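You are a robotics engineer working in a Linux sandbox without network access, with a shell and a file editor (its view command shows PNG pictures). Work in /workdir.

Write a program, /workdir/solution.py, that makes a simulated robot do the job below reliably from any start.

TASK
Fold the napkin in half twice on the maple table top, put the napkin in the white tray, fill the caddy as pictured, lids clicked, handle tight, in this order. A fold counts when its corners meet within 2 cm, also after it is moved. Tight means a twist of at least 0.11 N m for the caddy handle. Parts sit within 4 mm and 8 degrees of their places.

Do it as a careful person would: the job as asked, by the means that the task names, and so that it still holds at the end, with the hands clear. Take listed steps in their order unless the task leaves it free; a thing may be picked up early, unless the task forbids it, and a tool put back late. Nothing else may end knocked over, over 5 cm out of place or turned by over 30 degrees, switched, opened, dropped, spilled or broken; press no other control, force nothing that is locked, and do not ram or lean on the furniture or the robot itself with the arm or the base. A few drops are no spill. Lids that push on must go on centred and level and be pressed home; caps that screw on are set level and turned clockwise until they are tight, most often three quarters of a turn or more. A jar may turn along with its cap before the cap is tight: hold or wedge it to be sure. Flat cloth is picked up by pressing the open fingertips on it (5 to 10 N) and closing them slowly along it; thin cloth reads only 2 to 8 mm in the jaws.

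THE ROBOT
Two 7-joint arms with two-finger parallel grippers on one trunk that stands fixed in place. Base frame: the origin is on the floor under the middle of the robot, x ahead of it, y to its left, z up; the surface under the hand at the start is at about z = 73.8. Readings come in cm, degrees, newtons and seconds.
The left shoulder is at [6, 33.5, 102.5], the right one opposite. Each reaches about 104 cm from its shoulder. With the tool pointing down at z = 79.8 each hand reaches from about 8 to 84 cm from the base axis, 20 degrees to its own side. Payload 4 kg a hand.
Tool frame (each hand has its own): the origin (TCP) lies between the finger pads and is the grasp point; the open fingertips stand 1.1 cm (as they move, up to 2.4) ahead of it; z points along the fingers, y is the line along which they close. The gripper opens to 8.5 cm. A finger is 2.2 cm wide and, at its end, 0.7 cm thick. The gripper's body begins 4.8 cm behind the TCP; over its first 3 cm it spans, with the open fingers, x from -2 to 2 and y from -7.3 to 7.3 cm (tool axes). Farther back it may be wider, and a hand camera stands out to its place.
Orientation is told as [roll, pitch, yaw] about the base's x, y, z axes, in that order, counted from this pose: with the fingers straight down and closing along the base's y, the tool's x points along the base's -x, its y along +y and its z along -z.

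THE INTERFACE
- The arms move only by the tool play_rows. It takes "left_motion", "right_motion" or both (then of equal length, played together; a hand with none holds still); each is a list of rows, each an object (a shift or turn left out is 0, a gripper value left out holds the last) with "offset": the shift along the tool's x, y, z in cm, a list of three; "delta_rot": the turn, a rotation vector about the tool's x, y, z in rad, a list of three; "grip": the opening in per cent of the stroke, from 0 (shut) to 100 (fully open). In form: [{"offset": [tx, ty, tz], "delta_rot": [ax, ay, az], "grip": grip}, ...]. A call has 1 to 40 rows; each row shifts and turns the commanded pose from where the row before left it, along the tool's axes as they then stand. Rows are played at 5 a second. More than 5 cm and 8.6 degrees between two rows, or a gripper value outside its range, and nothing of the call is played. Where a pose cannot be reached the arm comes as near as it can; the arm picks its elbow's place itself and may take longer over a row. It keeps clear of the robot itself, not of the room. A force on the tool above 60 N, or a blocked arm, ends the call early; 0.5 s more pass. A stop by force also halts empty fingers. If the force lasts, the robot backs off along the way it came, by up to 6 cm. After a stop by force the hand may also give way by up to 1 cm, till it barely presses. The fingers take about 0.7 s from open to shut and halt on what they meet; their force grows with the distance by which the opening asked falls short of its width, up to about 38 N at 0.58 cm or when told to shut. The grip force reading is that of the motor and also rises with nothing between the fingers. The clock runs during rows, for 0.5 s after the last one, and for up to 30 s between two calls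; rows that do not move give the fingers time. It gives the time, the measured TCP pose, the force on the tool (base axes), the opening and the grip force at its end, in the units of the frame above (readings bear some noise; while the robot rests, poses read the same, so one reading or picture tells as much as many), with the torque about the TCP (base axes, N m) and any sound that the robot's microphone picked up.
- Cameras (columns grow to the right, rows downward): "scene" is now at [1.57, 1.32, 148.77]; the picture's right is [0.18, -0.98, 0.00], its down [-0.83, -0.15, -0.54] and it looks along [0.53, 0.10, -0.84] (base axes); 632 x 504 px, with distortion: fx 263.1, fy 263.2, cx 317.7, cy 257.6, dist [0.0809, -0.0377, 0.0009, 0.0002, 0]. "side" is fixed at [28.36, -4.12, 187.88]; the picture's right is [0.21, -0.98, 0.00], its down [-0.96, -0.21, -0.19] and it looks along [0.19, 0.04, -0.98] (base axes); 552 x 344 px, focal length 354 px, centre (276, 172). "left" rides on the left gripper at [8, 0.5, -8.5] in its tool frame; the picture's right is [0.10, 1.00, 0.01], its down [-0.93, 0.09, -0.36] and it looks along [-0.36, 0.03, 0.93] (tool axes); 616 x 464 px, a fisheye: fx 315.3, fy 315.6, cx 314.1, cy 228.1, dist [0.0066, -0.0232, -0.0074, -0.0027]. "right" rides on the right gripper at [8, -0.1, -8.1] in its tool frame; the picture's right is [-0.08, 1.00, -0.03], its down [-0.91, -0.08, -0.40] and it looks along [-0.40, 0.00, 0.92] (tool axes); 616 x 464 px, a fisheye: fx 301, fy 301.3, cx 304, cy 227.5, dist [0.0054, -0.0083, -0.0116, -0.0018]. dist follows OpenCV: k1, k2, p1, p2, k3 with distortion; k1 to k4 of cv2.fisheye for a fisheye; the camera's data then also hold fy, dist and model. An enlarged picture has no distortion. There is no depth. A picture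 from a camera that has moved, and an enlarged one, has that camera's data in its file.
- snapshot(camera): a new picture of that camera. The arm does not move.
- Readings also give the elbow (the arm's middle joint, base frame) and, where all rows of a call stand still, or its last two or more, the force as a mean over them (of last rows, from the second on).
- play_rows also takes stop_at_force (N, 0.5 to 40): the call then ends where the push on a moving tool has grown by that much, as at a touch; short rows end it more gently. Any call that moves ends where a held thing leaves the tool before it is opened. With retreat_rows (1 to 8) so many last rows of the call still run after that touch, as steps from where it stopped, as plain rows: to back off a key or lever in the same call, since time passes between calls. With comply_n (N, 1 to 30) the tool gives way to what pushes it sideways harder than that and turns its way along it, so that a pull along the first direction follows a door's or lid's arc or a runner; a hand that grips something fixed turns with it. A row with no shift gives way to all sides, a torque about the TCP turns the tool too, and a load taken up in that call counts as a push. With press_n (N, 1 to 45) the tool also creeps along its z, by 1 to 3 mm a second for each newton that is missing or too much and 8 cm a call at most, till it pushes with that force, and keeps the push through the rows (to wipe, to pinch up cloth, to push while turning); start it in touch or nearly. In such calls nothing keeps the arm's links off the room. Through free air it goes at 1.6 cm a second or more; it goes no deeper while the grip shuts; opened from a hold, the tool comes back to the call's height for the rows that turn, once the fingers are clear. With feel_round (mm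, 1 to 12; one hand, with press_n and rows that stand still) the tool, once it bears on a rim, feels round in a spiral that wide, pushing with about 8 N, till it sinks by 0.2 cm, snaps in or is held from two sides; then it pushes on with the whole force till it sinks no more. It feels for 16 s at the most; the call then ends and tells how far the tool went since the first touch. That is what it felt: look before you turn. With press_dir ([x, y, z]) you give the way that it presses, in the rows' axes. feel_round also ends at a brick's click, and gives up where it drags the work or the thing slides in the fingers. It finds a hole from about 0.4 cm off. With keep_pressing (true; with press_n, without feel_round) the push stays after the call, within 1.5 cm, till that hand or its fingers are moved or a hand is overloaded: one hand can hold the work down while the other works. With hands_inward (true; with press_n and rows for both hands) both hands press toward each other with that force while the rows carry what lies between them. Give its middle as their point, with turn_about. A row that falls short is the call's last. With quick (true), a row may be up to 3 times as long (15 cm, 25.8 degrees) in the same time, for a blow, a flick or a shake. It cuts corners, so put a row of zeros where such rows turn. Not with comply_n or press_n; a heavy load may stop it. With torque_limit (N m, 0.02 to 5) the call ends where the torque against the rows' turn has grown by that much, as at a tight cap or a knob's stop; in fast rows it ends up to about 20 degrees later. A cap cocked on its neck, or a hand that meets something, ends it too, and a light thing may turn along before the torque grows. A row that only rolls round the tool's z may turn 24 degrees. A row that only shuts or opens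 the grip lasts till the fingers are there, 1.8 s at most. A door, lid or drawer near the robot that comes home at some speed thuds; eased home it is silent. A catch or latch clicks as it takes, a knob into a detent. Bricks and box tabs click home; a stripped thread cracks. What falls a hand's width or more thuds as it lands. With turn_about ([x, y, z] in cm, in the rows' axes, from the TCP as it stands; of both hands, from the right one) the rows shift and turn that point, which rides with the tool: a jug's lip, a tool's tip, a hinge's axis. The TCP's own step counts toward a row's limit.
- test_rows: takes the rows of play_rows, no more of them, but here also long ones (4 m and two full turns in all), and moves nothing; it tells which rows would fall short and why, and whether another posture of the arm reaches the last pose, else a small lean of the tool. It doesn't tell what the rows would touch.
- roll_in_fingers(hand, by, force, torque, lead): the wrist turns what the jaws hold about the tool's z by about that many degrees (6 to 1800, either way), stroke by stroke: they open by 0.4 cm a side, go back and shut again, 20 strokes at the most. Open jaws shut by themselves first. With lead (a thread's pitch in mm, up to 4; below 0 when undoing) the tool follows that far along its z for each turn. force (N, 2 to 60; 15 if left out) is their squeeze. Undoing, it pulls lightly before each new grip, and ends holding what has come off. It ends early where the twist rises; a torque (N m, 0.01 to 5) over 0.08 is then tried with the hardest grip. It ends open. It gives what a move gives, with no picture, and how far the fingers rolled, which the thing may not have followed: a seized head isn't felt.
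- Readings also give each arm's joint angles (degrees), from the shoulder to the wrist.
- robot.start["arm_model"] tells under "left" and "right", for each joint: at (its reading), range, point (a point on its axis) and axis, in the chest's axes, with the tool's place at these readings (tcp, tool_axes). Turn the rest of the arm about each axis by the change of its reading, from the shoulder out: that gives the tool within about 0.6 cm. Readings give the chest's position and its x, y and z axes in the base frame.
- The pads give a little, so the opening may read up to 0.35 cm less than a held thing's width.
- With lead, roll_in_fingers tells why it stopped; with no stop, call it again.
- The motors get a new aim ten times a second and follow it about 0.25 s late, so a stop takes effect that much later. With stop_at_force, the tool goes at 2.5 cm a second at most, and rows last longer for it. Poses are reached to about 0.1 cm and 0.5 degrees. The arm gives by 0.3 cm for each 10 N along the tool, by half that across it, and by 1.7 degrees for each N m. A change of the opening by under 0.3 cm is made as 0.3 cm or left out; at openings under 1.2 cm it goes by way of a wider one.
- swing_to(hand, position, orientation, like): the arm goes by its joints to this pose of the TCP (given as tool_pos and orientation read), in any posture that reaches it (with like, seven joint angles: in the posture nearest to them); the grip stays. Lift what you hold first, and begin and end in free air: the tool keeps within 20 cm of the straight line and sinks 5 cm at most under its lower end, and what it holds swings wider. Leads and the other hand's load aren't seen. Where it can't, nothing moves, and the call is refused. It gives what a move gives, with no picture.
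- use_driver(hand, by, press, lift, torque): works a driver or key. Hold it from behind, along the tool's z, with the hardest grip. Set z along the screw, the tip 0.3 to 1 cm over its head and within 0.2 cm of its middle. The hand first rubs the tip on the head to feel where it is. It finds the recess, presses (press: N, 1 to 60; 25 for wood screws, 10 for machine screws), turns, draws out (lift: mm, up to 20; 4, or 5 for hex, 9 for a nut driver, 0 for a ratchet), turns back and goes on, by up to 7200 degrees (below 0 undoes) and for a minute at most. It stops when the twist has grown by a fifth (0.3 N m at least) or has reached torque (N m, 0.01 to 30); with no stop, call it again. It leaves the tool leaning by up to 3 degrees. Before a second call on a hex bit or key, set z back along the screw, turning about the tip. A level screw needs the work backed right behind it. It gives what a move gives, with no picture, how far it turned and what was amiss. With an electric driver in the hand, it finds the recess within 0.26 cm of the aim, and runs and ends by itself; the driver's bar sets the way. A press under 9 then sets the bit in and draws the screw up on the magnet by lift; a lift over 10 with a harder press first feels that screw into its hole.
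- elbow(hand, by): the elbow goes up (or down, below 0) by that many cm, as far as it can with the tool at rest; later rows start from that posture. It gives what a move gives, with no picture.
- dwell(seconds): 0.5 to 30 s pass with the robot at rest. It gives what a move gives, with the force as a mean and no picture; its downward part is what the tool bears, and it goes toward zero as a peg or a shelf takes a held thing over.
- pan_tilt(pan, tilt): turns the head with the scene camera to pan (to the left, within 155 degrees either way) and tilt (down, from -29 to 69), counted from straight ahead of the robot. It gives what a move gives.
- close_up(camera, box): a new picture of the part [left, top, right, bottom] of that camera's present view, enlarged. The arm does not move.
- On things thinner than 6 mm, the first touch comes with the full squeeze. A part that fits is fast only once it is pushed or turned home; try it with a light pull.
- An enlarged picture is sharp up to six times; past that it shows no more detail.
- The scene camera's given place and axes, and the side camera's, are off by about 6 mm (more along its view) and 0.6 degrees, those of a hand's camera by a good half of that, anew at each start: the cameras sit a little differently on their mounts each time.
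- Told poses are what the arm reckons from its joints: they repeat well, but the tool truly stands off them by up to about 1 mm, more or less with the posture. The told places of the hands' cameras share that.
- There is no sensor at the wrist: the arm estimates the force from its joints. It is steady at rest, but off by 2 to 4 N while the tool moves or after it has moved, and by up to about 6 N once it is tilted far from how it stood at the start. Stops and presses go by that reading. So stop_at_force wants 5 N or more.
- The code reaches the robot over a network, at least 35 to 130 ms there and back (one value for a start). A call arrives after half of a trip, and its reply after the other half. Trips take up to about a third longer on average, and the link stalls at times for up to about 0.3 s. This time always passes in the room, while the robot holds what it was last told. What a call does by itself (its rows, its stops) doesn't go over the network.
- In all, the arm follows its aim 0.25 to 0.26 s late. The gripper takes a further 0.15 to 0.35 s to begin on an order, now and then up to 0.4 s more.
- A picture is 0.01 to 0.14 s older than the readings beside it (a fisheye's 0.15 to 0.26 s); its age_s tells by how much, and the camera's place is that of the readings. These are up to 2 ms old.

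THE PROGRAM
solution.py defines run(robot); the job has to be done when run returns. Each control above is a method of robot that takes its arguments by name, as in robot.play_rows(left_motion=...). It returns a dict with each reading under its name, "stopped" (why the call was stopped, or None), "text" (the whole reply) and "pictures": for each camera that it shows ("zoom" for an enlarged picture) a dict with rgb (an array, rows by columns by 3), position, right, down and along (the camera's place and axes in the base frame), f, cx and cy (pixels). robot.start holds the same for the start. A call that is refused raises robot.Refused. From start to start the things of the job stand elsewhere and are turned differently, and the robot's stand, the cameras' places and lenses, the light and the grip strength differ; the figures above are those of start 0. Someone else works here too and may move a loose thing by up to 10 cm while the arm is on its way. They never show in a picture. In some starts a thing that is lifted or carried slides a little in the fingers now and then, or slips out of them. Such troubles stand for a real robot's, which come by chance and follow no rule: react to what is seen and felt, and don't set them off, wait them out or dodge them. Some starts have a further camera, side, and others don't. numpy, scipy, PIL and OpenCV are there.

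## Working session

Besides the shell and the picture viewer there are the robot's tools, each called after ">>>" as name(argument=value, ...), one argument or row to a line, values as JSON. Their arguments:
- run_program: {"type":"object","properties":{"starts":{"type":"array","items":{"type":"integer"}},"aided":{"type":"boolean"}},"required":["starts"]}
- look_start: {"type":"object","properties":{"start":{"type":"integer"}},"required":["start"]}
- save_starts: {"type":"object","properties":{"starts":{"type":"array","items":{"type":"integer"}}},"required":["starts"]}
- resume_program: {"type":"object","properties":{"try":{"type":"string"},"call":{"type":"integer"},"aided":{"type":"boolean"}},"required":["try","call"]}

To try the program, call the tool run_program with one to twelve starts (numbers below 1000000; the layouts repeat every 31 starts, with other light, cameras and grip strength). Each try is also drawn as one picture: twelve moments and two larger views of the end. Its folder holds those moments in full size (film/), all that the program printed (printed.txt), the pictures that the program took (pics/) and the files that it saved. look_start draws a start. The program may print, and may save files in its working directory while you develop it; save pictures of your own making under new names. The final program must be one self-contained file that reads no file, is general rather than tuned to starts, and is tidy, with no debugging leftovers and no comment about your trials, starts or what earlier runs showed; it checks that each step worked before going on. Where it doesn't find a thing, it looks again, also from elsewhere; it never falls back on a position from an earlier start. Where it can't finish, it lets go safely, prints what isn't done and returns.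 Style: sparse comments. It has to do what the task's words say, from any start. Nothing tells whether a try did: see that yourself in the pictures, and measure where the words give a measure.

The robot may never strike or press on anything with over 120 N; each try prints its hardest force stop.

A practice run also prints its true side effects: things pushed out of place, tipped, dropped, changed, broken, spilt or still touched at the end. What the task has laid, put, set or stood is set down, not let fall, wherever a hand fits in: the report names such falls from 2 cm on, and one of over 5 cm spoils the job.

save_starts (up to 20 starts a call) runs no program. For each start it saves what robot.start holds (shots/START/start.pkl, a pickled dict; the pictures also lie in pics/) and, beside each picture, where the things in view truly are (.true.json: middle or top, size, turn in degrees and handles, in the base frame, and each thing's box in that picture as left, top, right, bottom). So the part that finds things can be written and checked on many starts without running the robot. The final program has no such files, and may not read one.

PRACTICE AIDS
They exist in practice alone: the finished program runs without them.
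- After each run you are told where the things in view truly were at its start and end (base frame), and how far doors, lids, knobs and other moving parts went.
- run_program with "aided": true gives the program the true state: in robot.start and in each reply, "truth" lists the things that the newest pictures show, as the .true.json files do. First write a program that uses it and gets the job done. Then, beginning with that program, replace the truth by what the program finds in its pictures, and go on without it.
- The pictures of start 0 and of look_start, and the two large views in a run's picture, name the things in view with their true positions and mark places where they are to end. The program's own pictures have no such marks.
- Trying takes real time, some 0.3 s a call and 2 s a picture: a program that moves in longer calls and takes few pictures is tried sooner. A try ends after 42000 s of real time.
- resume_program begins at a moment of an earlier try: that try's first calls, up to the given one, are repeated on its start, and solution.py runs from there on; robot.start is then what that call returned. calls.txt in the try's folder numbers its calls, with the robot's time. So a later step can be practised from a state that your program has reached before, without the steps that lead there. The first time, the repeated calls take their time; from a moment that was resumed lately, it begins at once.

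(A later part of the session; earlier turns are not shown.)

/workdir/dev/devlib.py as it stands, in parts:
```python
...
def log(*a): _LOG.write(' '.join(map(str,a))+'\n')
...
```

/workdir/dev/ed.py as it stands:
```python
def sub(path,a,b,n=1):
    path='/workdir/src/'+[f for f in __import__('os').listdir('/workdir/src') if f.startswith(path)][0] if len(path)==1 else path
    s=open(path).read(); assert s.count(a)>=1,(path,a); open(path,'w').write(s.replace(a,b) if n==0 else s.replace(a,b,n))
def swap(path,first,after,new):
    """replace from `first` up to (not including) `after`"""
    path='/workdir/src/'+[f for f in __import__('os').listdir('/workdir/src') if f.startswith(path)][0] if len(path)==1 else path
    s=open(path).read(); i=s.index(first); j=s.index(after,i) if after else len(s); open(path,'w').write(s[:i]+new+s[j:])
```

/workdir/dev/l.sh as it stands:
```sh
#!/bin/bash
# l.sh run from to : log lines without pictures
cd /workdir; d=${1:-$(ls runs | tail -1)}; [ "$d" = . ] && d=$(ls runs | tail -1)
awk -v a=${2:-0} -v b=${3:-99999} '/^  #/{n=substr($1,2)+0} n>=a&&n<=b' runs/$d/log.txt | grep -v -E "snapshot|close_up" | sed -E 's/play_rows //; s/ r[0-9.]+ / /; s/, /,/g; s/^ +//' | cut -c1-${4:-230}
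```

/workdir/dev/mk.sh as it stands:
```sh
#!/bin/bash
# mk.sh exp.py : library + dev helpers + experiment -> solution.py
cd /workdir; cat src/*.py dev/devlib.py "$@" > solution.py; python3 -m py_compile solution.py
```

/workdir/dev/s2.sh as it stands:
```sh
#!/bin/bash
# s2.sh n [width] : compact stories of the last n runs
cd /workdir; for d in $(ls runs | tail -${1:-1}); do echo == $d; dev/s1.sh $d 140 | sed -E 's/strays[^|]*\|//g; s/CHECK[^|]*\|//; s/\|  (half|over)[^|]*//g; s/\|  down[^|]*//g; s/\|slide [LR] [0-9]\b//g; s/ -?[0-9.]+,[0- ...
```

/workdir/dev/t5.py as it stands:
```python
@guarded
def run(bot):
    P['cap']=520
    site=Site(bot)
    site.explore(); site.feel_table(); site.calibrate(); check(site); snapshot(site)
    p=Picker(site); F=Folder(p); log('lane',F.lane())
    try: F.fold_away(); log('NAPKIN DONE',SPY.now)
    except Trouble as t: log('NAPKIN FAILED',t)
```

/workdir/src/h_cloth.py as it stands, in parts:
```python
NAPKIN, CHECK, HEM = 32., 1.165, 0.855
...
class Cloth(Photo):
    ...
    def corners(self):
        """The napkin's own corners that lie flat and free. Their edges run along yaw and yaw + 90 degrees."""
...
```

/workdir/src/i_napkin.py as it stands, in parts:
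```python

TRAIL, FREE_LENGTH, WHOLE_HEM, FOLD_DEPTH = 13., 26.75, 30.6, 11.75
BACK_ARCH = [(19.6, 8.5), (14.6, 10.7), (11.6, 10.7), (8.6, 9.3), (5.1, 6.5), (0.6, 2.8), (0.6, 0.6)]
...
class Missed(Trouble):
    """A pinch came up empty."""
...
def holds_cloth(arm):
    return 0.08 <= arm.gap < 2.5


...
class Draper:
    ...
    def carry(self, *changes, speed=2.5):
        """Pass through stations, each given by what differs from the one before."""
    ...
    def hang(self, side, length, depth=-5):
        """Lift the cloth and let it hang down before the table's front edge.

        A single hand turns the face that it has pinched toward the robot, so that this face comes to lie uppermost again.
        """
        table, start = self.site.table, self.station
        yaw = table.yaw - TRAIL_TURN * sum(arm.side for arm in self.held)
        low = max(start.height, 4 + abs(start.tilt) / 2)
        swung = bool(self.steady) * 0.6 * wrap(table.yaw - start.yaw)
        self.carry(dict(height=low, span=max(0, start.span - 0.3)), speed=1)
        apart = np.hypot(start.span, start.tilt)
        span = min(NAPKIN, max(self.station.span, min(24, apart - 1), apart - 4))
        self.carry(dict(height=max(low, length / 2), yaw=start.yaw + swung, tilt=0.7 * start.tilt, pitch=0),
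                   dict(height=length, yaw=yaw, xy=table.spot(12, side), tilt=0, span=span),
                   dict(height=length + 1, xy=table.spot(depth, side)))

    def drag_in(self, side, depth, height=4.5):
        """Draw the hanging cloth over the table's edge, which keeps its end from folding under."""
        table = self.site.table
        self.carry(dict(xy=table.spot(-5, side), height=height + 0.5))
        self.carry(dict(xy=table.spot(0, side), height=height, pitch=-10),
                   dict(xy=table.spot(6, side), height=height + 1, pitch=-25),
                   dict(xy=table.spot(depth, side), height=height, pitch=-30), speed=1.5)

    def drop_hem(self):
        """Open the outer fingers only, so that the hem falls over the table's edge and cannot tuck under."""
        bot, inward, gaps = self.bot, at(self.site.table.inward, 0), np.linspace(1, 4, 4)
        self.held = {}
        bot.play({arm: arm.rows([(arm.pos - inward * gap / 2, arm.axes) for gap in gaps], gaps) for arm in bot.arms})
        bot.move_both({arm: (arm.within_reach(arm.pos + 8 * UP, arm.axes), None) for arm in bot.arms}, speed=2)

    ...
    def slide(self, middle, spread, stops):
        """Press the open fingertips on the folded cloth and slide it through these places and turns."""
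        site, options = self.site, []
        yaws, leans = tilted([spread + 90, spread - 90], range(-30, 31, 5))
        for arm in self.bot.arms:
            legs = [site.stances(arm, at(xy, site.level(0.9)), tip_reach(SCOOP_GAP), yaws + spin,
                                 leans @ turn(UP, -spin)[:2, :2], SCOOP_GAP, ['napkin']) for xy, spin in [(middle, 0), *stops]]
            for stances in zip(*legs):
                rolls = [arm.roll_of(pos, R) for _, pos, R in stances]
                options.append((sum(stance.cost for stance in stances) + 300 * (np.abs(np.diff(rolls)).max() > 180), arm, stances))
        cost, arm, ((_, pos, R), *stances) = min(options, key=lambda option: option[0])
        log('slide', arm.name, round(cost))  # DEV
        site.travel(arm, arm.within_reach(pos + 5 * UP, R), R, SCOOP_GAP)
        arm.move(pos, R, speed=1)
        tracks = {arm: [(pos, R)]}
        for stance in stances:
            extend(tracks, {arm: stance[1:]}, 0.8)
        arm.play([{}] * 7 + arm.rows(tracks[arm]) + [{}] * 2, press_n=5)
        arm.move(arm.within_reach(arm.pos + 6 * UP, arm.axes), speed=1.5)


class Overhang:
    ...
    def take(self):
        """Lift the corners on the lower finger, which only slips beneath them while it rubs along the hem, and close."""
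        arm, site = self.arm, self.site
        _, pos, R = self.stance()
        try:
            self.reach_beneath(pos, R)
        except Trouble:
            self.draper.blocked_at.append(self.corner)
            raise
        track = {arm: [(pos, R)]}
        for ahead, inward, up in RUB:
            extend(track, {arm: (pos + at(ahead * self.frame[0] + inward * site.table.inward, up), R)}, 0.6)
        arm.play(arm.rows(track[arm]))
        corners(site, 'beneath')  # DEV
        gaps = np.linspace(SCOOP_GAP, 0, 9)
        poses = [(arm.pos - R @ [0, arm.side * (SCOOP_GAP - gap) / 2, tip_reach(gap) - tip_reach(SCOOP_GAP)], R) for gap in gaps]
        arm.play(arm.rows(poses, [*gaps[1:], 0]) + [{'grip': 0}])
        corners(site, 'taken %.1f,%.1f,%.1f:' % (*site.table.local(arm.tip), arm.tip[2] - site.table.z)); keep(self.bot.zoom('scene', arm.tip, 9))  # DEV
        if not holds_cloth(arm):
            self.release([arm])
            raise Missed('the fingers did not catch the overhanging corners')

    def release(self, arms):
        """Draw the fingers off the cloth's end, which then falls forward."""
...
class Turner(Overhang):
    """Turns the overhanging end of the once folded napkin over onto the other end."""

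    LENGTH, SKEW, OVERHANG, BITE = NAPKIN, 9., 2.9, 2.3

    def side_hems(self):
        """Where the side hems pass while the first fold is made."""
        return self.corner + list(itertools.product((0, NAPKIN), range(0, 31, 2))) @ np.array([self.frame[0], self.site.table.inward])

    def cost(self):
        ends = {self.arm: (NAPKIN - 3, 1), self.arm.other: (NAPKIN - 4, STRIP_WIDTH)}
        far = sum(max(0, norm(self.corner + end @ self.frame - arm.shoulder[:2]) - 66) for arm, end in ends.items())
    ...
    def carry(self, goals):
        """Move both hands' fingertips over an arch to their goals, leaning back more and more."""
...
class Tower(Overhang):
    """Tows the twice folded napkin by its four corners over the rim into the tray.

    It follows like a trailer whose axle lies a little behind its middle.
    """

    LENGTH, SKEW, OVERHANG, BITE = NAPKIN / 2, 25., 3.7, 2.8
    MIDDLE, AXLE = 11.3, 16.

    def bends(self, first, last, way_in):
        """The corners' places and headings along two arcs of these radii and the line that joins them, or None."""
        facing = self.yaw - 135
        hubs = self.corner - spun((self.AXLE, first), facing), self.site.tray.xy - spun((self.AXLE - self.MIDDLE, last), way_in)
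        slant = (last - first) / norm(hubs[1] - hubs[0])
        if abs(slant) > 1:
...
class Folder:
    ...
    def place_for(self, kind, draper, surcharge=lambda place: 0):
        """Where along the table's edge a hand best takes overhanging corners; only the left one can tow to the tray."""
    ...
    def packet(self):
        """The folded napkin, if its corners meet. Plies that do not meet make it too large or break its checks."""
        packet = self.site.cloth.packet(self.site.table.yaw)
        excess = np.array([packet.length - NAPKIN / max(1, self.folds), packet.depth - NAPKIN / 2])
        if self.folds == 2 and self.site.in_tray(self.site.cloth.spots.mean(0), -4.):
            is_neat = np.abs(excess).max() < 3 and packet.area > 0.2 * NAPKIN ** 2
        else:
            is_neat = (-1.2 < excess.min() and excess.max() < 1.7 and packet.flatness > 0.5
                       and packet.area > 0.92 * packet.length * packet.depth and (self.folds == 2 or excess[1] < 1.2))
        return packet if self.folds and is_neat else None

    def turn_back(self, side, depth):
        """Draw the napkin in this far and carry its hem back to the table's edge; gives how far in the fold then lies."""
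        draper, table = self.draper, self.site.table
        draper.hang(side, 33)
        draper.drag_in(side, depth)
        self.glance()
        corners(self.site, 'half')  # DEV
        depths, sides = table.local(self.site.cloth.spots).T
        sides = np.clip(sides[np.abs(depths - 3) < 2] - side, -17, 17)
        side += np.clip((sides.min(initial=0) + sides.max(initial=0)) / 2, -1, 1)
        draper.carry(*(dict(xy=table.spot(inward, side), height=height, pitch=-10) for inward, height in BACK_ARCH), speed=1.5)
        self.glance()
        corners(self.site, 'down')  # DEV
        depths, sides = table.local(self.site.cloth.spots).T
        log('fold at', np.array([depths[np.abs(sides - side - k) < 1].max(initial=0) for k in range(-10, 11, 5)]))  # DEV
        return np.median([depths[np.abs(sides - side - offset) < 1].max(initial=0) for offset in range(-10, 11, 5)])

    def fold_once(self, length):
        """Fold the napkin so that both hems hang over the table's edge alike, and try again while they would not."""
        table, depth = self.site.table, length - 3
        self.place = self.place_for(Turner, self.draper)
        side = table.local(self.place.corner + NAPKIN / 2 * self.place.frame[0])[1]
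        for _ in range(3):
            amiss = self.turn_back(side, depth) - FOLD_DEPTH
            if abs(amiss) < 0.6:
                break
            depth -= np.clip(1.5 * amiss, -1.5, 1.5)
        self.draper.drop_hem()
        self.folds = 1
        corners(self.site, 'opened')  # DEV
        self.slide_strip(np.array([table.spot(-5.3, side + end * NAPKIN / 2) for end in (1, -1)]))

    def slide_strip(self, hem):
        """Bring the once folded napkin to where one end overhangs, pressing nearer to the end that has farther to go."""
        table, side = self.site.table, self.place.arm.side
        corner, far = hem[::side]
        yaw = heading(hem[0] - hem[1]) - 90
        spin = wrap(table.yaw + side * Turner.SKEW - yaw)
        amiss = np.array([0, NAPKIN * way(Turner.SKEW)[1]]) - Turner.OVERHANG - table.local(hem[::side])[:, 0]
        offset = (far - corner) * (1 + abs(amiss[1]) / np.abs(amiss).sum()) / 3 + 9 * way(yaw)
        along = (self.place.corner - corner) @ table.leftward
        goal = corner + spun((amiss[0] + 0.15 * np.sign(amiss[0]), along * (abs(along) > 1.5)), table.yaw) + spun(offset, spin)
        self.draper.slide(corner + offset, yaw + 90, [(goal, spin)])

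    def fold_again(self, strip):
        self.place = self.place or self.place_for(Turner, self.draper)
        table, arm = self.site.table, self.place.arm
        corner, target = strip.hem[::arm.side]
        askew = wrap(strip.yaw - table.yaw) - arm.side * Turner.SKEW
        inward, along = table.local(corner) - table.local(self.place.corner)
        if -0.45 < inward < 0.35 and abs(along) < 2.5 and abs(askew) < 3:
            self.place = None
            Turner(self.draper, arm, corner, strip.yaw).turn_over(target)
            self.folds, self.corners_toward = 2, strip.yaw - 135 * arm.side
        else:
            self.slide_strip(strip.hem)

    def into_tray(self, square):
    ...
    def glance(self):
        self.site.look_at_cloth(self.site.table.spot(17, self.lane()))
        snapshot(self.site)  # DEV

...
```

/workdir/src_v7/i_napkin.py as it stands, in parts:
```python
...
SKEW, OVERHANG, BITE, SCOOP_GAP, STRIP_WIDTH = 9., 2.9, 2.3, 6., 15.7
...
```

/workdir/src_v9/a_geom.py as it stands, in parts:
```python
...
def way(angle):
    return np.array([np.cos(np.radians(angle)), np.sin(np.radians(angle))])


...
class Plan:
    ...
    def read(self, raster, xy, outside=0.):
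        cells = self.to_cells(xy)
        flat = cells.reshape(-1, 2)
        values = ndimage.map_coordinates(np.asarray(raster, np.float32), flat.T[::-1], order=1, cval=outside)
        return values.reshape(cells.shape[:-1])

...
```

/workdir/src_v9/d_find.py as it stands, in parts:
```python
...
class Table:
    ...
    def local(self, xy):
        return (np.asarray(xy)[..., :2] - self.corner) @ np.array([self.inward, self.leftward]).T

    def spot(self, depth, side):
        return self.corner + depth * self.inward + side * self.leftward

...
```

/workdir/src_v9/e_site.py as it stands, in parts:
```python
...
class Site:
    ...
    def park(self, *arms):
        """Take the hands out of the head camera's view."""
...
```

```bash
cd /workdir && for d in $(ls runs | tail -24); do grep -v "^  #" runs/$d/log.txt | grep -A4 "^pull" | grep -v "^--" | sed -E "s/call [0-9]+//; s/, /,/g; s/  +/ /g; s/^/${d}: /" | cut -c1-150; done
```

```text
107_start29: pull 0.5
107_start29: NAP 16 0.47 -0.7,57.8,1.7 2.5,27.1,0.0 3.4,26.8,0.1 -0.7,57.9,1.8 near [0.1 1. 1. 0.1] spread 31.4
107_start29: arc 15 [[-23.0,16.0],[-27.0,-17.0]]
107_start29:  over 3.7,28.8,4.0 2.4,27.1,0.0 3.2,26.6,0.1 3.9,28.9,3.8 g 0.2 0.28 
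107_start29: NAP 17 0.26 3.8,26.9,0.6 2.3,27.1,0.1 2.9,26.6,0.2 3.7,26.5,0.2 near [0.6 0.8 0.8 0.6] spread 1.6
110_start29: pull 0.6
110_start29: NAP 21 0.48 -1.2,57.7,1.2 2.6,26.9,0.0 3.4,26.7,0.1 -0.8,57.7,1.2 near [0.4 0.8 0.8 0.4] spread 31.4
110_start29: arc 11 [[-24.0,16.0],[-27.0,-12.0]]
110_start29:  over 3.0,28.9,4.0 2.5,26.2,0.1 3.3,25.9,0.1 5.3,28.2,0.4 g 0.16 0.24 
110_start29: NAP 22 0.27 3.0,27.9,0.5 2.5,26.2,0.1 3.2,25.9,0.1 5.2,28.1,0.2 near [1.8 0.8 0.8 2.2] spread 3.3
112_start29: pull 0.7
112_start29: NAP 0 0.48 -1.1,65.4,2.3 3.1,34.7,0.0 4.0,34.5,0.1 -0.7,65.6,2.3 near [0.4 0.9 0.9 0.4] spread 31.5
112_start29: arc 17 [[-12.0,25.0],[-27.0,-7.0]]
112_start29:  over 2.8,36.9,3.3 2.6,34.8,0.0 3.3,34.4,0.1 3.0,36.9,3.3 g 0.2 0.2 
112_start29:  end 3.3,34.8,0.8 2.5,34.8,0.1 3.1,34.5,0.2 3.5,33.6,0.2 g 4.56 4.52 
113_start10: pull 0.5
113_start10: NAP 16 0.47 0.8,57.8,1.7 1.7,58.7,1.6 3.4,27.3,0.1 2.6,27.1,-0.0 near [1.3 1.3 0.8 0.8] spread 31.6
113_start10: arc 15 [[-9.0,24.0],[-25.0,-3.0]]
113_start10:  over 3.8,32.0,2.9 4.7,31.5,3.6 3.2,27.0,0.2 2.5,27.0,-0.0 g 0.13 0.32 
113_start10: NAP 17 0.27 4.7,27.0,0.6 5.3,26.8,0.4 3.1,27.0,0.3 2.4,27.0,0.1 near [0.6 0.6 0.7 0.7] spread 2.9
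113_start14: pull 0.8
113_start14: NAP 18 0.49 -0.6,60.8,2.2 -1.3,60.5,2.1 3.1,29.8,0.1 4.3,30.5,0.2 near [0.7 0.7 1.3 1.3] spread 31.3
113_start14: arc 14 [[-19.0,29.0],[-26.0,-3.0]]
113_start14:  over 3.2,32.5,3.1 2.1,32.4,2.7 4.2,28.2,-0.0 5.3,28.8,0.2 g 0.2 0.15 
113_start14: NAP 19 0.27 3.9,30.6,0.2 3.0,30.4,0.1 4.2,28.2,-0.0 5.2,28.8,0.2 near [1. 1. 1.1 1.1] spread 2.8
113_start17: pull 0.6
113_start17: NAP 15 0.48 -1.1,25.3,1.8 -1.7,25.9,1.6 2.7,56.2,0.5 4.1,55.9,0.4 near [0.9 0.9 1.4 1.4] spread 31.2
113_start17: arc 13 [[-27.0,-10.0],[-22.0,21.0]]
113_start17:  over 2.9,53.3,3.3 2.4,53.2,2.8 2.3,56.5,0.5 3.7,56.4,0.4 g 0.36 0.21 
113_start17: NAP 16 0.27 3.2,55.7,0.4 2.6,55.0,1.0 2.1,56.4,0.5 3.3,56.5,0.4 near [0.8 1.1 1.2 0.8] spread 1.8
113_start3: pull 1.0
113_start3: NAP 14 0.47 3.2,61.1,0.3 4.7,60.1,0.5 -1.2,31.2,1.6 -2.1,31.5,1.5 near [1.8 1.8 0.9 0.9] spread 30.3
113_start3: arc 15 [[-22.0,-13.0],[-24.0,21.0]]
113_start3:  over 2.9,61.9,0.3 4.5,61.0,0.5 3.1,57.7,2.9 2.1,57.6,2.5 g 0.48 0.2 
113_start3: NAP 15 0.27 2.8,61.8,0.3 4.4,61.1,0.5 3.5,59.7,0.2 2.4,58.9,0.6 near [1.8 1.6 1.5 1.5] spread 3.0
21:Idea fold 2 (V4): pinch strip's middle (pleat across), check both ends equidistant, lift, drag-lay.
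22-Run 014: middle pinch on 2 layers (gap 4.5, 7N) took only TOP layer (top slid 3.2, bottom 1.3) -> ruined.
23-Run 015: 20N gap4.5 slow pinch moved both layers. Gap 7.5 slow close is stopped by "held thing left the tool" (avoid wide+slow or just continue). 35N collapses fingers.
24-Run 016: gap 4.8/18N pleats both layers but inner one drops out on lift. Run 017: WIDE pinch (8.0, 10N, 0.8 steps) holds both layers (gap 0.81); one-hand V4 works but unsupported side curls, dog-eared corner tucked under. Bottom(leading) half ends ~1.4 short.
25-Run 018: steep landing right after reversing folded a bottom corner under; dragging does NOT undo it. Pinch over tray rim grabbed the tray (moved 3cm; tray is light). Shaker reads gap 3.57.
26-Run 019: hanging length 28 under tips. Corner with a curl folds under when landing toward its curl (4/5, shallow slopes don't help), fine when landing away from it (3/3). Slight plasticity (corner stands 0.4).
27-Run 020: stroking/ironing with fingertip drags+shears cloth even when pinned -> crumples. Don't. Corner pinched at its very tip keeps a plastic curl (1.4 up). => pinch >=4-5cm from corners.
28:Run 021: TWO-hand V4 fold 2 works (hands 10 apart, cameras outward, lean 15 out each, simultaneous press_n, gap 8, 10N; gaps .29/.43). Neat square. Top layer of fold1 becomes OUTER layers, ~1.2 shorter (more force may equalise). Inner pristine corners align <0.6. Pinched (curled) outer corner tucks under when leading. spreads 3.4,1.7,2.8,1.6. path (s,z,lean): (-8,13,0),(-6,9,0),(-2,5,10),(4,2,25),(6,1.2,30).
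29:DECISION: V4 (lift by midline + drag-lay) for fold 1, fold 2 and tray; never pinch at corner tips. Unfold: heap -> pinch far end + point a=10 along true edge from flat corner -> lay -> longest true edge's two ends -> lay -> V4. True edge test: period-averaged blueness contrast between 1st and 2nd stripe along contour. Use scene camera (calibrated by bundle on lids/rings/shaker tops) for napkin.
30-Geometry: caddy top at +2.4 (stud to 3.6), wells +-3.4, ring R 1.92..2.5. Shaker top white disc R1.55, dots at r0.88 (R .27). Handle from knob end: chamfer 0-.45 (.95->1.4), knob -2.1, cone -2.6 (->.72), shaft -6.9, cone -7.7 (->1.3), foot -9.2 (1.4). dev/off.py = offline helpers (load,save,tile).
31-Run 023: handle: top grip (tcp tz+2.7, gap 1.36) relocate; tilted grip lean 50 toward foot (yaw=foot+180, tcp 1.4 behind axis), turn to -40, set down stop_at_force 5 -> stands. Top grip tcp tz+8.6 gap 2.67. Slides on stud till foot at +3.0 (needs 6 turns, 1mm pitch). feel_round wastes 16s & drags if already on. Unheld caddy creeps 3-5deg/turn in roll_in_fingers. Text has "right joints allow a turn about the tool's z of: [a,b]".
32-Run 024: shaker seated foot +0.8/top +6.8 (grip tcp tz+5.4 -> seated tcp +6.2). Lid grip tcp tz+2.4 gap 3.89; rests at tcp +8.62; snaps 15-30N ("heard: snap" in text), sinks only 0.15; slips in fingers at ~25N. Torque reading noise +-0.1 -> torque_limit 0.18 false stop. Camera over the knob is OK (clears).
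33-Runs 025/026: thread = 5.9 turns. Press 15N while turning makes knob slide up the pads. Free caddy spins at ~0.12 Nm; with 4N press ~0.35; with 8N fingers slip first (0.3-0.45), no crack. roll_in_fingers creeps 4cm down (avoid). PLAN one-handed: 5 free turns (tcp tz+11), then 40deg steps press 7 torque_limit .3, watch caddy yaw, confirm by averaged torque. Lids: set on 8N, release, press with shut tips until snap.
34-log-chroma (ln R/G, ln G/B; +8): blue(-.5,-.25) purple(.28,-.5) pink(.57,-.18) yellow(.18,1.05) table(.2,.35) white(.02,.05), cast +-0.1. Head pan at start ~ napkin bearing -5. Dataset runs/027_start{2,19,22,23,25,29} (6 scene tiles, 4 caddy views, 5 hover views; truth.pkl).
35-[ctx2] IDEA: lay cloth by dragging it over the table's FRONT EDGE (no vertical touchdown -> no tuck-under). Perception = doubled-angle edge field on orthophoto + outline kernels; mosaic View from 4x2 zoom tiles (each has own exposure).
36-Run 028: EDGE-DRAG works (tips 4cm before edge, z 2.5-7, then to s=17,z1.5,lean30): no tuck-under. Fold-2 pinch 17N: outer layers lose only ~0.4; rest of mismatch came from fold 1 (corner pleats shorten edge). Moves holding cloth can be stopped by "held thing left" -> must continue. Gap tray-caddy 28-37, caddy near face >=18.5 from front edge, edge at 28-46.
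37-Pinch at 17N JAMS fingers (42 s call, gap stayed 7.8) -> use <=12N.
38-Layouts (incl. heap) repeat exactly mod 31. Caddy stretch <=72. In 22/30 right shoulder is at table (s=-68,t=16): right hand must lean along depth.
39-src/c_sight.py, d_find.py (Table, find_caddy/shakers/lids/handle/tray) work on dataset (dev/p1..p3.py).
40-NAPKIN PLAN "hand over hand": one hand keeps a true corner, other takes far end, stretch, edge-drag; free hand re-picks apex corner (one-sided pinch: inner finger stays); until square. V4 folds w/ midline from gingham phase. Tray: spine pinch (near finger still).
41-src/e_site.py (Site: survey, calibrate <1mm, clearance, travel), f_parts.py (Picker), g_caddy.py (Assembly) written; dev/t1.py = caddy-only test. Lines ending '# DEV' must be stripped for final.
--
--
99:101: classic fold + fold 2 OK from flat (spread 1.1)
100-102: keeping one hand twists the cloth -> max 3 drapes; taut diagonal; closed-loop fold 1; dev/s2.sh, dev/z.py run:tag:s:t:r
101-[ctx13] True table edge at s=-0.4 (truth surface is inset 1). Vision bar added to hand model. THEORY unfold: left hand pinches edge 1, right edge 0 (hem that ends on far side); trail with bisector toward robot (convex face up); never hand over from an open (flipped) sheet.
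102-[ctx14] Tow: low grip (1.3) turns packet rigidly; flap must not touch tray before the head crosses; straight tow over a side is clean; pivots at height>=3 and pushing buckle. -> Dubins track. Checkpoint 107_start29 call 231 (corner held; dev/u6.py)
103-[ctx14] RUB in take gives deep bite (112). Calls can end short near crouch limit without 'stopped'. gap .12-.16 = 1 ply, .2 = 2, .28 = 4.
```

```bash
cd /workdir && dev/s2.sh 4 2600 | sed -n 1,6p | grep -A1 "start17\|start10"; dev/l.sh 113_start17 262 284 270; sed -n 1,180p src/a_geom.py | grep -A12 "^def tool\|^def yaw_and_lean\|^def tip_reach"
```

```text
== 113_start10
N0 0.23|place Turner L 58 45|place Tower L 52 129|lane 46.163791469261604|P 3 R,32.4,40.7,0.72|N1 0.34|N2 0.34|N3 0.27|P 15 L,8.4,42.0,0.65|str 41.0/1.0|N4 0.3|P 0 R,11.5,44.4,0.4|str 30.3/1.5|N5 0.78|N6 0.79|N7 0.87|P 19 L,6.1,60.6,0.56,R,6.3,30.6,0.2|str 31.2/0.8|N8 0.83|lengths 26.46 26.48 span 31.2 side 16.18 -15.81|place Turner L 58 21|N9 0.8|N10 0.41 near 3.1 3.1 3. 3. spread 32.4|fold at 12.91 12.63 12.78 13.16 11.62|N11 0.75|N12 0.41 near 4.5 4.5 4.4 4.4 spread 32.5|fold at 11.95 11.55 11.62 11.7 11.9 | opened -1.0,58.3,-4.4 -1.8,58.1,-3.1 -1.3,26.7,-4.1 -0.8,26.7,-4.6 g 4.03 4.03 c154|N13 0.49 near 2.5 2.5 0.8 0.8 spread 30.5|packet -4.0,57.5,-0.1,26.4 31.36 16.56 529.9 0.73|N14 0.5 near 2.4 2.4 0.7 0.7 spread 30.4|packet -4.0,57.0,2.1,26.3 31.29 16.85 533.66 0.72|N15 0.5 near 1.8 1.8 0.8 0.8 spread 30.2|packet -3.2,57.0,2.1,26.3 31.17 16.93 533.36 0.66| beneath -0.4,57.4,2.0 -0.2,57.6,1.7 2.8,27.1,0.1 2.0,27.0,-0.0 g 6.05 6.05 c181| taken -1.1,55.0,0.8: 0.0,57.6,1.4 0.1,57.9,1.4 2.8,27.1,0.1 2.0,27.0,-0.0 g 0.13 6.05 c183|pull 0.5|N16 0.47 near 1.3 1.3 0.8 0.8 spread 31.6|arc 15 -9.0,24.0,-25.0,-3.0|N17 0.27 near 0.6 0.6 0.7 0.7 spread 2.9|packet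 0.9,42.4,2.5,26.1 16.36 17.87 292.25 0.78|P 1 R,7.8,32.8,0.4|N18 0.47|N19 0.36|N20 0.43|P 1 R,8.1,40.1,0.85|N21 0.35|P 47 L,3.3,37.4,0.29|carried R,0.0,0,L,1.7,2|str 31.3/3.1|N22 0.78|N23 0.77|N24 0.82|P 1 R,31.6,33.4,0.52|N25 0.36|N26 0.29|P 18 L,6.0,39.4,0.68|str 35.8/2.4|N27 0.3|P 16 L,17.1,49.6,0.16|str 27.8/1.8|N28 0.65|N29 0.65|N30 0.68|P 4 R,6.3,59.0,0.65|N31 0.36|N32 0.34|P 16 L,4.2,50.6,0.59|str 40.8/1.7|N33 0.34|P 3 R,10.3,44.1,0.2|str 30.5/2.6|N34 0.79|N35 0.8|N36 0.9|NAPKIN FAILED the napkin does not lie folded in the tray|
--
== 113_start17
N0 0.24|place Turner R 24 71|place Tower L 36 148|lane 40.213590928111806|P 5 L,34.8,39.9,0.21|N1 0.36|N2 0.33|N3 0.22|P 0 R,9.3,48.3,0.8|str 41.1/2.5|N4 0.2|P 1 R,14.3,37.1,0.65|str 30.6/2.1|N5 0.81|N6 0.81|N7 0.86|P 3 L,6.6,55.6,0.55,R,5.9,25.1,0.65|str 31.3/0.7|N8 0.87|lengths 26.14 26.93 span 31.3 side 17.14 -15.42|place Turner R 24 23|N9 0.82|N10 0.43 near 3. 3. 3.2 3.2 spread 32.5|fold at 12.43 12.54 12.65 12.61 9.87|N11 0.78|N12 0.4 near 4.3 4.3 4.5 4.5 spread 32.5|fold at 11.07 11.5 11.59 11.56 9.87| opened -1.5,25.0,-3.7 -0.5,24.9,-4.6 -0.7,56.9,-4.6 -1.8,56.8,-2.9 g 4.05 3.95 c164|N13 0.5 near 1. 1. 1.4 1.4 spread 31.1|packet 2.1,56.8,-3.7,25.4 31.93 16.8 537.19 0.87|N14 0.51 near 0.9 0.9 1.4 1.4 spread 31.2|packet 2.2,56.8,-3.1,25.4 31.83 16.76 538.85 0.89| beneath -1.1,25.7,2.7 -1.6,26.4,2.5 2.1,56.4,0.5 3.5,56.1,0.4 g 6.04 5.97 c184| taken -1.1,27.4,0.9: -1.2,25.3,1.7 -1.8,25.9,1.5 2.1,56.4,0.5 3.5,56.1,0.4 g 6.04 0.21 c186|pull 0.6|N15 0.48 near 0.9 0.9 1.4 1.4 spread 31.2|arc 13 -27.0,-10.0,-22.0,21.0|N16 0.27 near 0.8 1.1 1.2 0.8 spread 1.8|packet 1.9,56.7,1.7,40.3 16.49 17.71 289.21 0.87|P 2 R,7.6,46.1,0.15|N17 0.41|P 1 L,10.0,51.1,0.61|str 34.0/3.9|N18 0.33|P 3 R,10.6,38.5,0.72|str 24.9/3.2|N19 0.38|P 2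 R,7.5,24.5,0.21|str 40.9/0.6|N20 0.26|N21 0.35|P 20 L,16.5,27.0,0.15|carried L,24.0,89|PRINT 279 the arms cannot carry the napkin that way; looking again|N22 0.36|N23 0.36|N24 0.31|N25 0.36|P 61 R,8.4,44.5,0.65|N26 0.48|N27 0.44|P 3 L,3.2,38.3,0.15|str 41.0/2.9|N28 0.42|P 0 R,10.2,37.4,0.65|slipped R|N29 0.52|N30 0.46|N31 0.51|P 19 L,3.3,38.9,0.21|carried L,18.6,90|PRINT 368 the arms cannot carry the napkin that way; looking again|carried L,2.7,80|N32 0.42|N33 0.4|N34 0.45|NAPKIN FAILED the napkin does not lie folded in the tray|
#262  t579.9 L [58.83,14.93,89.62] [21.6,21.4,47.2] F[-1.4,0.9,-2.0] g3.19 j[10,71,-31,22,18,117,113] R [58.63,-26.06,90.02] [-28.2,10.5,-72.6] F[-0.4,0.0,-1.3] g3.19 j[-2,65,-29,36,18,112,94] 
#263  t585.3 L [34.4,53.63,107.11] [-0.1,-0.2,-144.2] F[-2.5,-1.5,-0.7] g3.19 j[-28,6,9,96,-1,79,1] R [31.08,-57.64,106.93] [-0.2,0.1,135.8] F[-0.1,-0.3,-0.7] g3.19 j[-37,6,9,96,-1,78,2] 
NAP 21 call 272 0.35
take -74 (4.7,14,True) proper
#273  t597.1 L [48.6,-19.07,85.51] [0.0,-15.0,7.7] F[0.1,-0.9,2.1] g4.67 j[43,59,-36,56,47,71,94] 
#274  t598.4 L [48.82,-18.99,82.53] [0.2,-15.0,8.2] F[0.1,-0.5,1.6] g4.67 j[43,61,-35,57,48,68,92] 
#275  t599.8 L [48.73,-19.1,77.2] [0.1,-15.0,7.7] F[0.7,-0.5,2.1] g4.67 j[44,65,-33,60,50,63,90] 
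#276 {'press_n': 14} t603.9 L [48.91,-17.11,76.93] [-0.9,-15.3,8.1] F[-0.9,-2.7,14.7] g0.15 j[41,63,-32,66,51,59,88] 
pinched 20 [('left',[16.5,27.0],0.15)]
#277  t605.3 L [48.78,-16.69,79.44] [-0.3,-14.8,8.0] F[0.8,-1.1,1.0] g0.15 j[41,61,-33,65,49,62,90] 
#278  t612.6 L [45.26,-14.4,109.39] [-58.8,-44.9,113.2] F[1.1,-0.6,0.9] g0.15 j[80,73,72,12,4,118,53] 
#279  t613.4 L [45.23,-14.22,109.43] [-54.5,-43.5,110.3] F[1.9,-1.1,0.0] g0.15 j[79,71,70,12,2,117,53] 
carried [('left',24.0,89)]
PRINT 279 the arms cannot carry the napkin that way; looking again
#280  t617.0 L [47.03,-12.06,110.74] [17.0,3.5,137.8] F[-1.4,1.1,0.6] g0.21 j[51,44,41,37,-46,105,11] 
#281  t620.4 L [25.28,-4.96,121.67] [10.9,-3.8,137.6] F[-0.8,0.7,-0.8] g0.21 j[81,20,47,56,-27,113,-4] 
#282  t626.0 L [63.33,-5.28,85.62] [12.9,-0.6,137.8] F[-1.0,-0.9,-0.6] g0.21 j[34,69,32,26,-41,94,21] 
NAP 22 call 283 0.36
#284  t628.1 L [64.16,-4.92,94.36] [20.0,6.1,138.0] F[-0.5,-0.5,-0.4] g0.21 j[29,63,27,25,-45,97,23] 
def tool(yaw, lean=(0., 0.)):
    """Tool axes: turned by yaw, then the fingers swung from straight down toward lean (degrees)."""
    swing = Rotation.from_rotvec(np.radians(lean) @ [[0, -1, 0], [1, 0, 0]])
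    return (swing * Rotation.from_rotvec(np.multiply.outer(np.radians(yaw), UP))).as_matrix() @ TOOL_DOWN


def yaw_and_lean(R):
    lean = unit(R[:2, 2]) * np.degrees(np.arccos(np.clip(-R[2, 2], -1, 1)))
    upright = turn([lean[1], -lean[0], 0.], -norm(lean)) @ R
    return heading(-upright[:, 0]), lean


def tip_reach(gap):
    """How far the fingertips stand ahead of the TCP at this opening."""
    return float(np.interp(gap, [0, 2.1, 3.2, 4.2, 5.3, 6.4, 8.5], [2.35, 2.34, 2.28, 2.18, 1.98, 1.71, 1.05]))


class View:
    """A picture with its camera model."""

    def __init__(self, picture):
        self.rgb = np.ascontiguousarray(picture['rgb'])
        self.eye = np.array(picture['position'], float)
        u, _, vt = np.linalg.svd(np.array([picture['right'], picture['down'], picture['along']], float))
        self.axes = u @ vt
```

```bash
cd /workdir && cp -r src src_v10 && cat > /tmp/e.py <<'EOF'
exec(open('dev/ed.py').read())
sub('i',"TRAIL, FREE_LENGTH, WHOLE_HEM, FOLD_DEPTH = 13., 26.75, 30.6, 11.75","FREE_LENGTH, WHOLE_HEM = 26.6, 30.6")
swap('i',"    def turn_back(self","    def slide_strip(self",'''    def fold_once(self, length):
        """Draw half of the napkin in and carry its hem back, so that both hems hang over the table's edge alike."""
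        draper, table = self.draper, self.site.table
        self.place = self.place_for(Turner, draper)
        side = table.local(self.place.corner + NAPKIN / 2 * self.place.frame[0])[1]
        draper.hang(side, 33)
        draper.drag_in(side, length - 3)
        self.glance()
        corners(self.site, 'half')  # DEV
        depths, sides = table.local(self.site.cloth.spots).T
        sides = np.clip(sides[np.abs(depths - 3) < 2] - side, -17, 17)
        side += np.clip((sides.min(initial=0) + sides.max(initial=0)) / 2, -1, 1)
        draper.carry(*(dict(xy=table.spot(inward, side), height=height, pitch=-10) for inward, height in BACK_ARCH), speed=1.5)
        corners(self.site, 'down')  # DEV
        draper.drop_hem()
        self.folds = 1
        corners(self.site, 'opened')  # DEV
        self.slide_strip(np.array([table.spot(-4.6, side + end * NAPKIN / 2) for end in (1, -1)]))

''')
sub('i',"""        log('slide', arm.name, round(cost))  # DEV
""","""        log('slide', arm.name, round(cost))  # DEV
        site.park(arm.other)
""")
sub('i',"+ [{}] * 2, press_n=5)","+ [{}] * 2, press_n=8)")
sub('i',"""        self.carry(dict(height=max(low, length / 2), yaw=start.yaw + swung, tilt=0.7 * start.tilt, pitch=0),
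                   dict(height=length, yaw=yaw, xy=table.spot(12, side), tilt=0, span=span),""","""        near = table.spot(10, side)
        self.carry(dict(height=max(low, length / 2), yaw=start.yaw + swung, xy=0.6 * start.xy + 0.4 * near, tilt=0.7 * start.tilt, pitch=0),
                   dict(height=length, yaw=yaw, xy=near, tilt=0, span=span),""")
sub('i',"""        if not holds_cloth(arm):
            self.release([arm])
            raise Missed('the fingers did not catch the overhanging corners')""","""        if not self.THICKNESS < arm.gap < 2.5:
            self.release([arm])
            raise Missed('the fingers did not catch all of the overhanging corners')""")
sub('i',"LENGTH, SKEW, OVERHANG, BITE = NAPKIN, 9., 2.9, 2.3","LENGTH, THICKNESS, SKEW, OVERHANG, BITE = NAPKIN, 0.175, 9., 2.9, 2.3")
sub('i',"LENGTH, SKEW, OVERHANG, BITE = NAPKIN / 2, 25., 3.7, 2.8","LENGTH, THICKNESS, SKEW, OVERHANG, BITE = NAPKIN / 2, 0.255, 25., 3.7, 2.8")
sub('i',"""            is_neat = (-1.2 < excess.min() and excess.max() < 1.7 and packet.flatness > 0.5
                       and packet.area > 0.92 * packet.length * packet.depth and (self.folds == 2 or excess[1] < 1.2))""","""            droop = 1.5 * (self.site.table.local(packet.hem)[:, 0].max() < -1)
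            is_neat = (np.all(excess > (-1.2, -1.2 - droop)) and np.all(excess < (1.7, 0.85 * self.folds))
                       and packet.flatness > 0.5 and packet.area > 0.92 * packet.length * packet.depth)""")
sub('i',"""        else:
            self.slide_strip(strip.hem)""","""        else:
            self.slide_strip(strip.hem - max(0, NAPKIN / 2 - strip.depth) * way(strip.yaw))""")
EOF
python3 /tmp/e.py && grep -n "TRAIL\b" src/*.py; dev/mk.sh dev/t5.py
```

```text
(no output)
```

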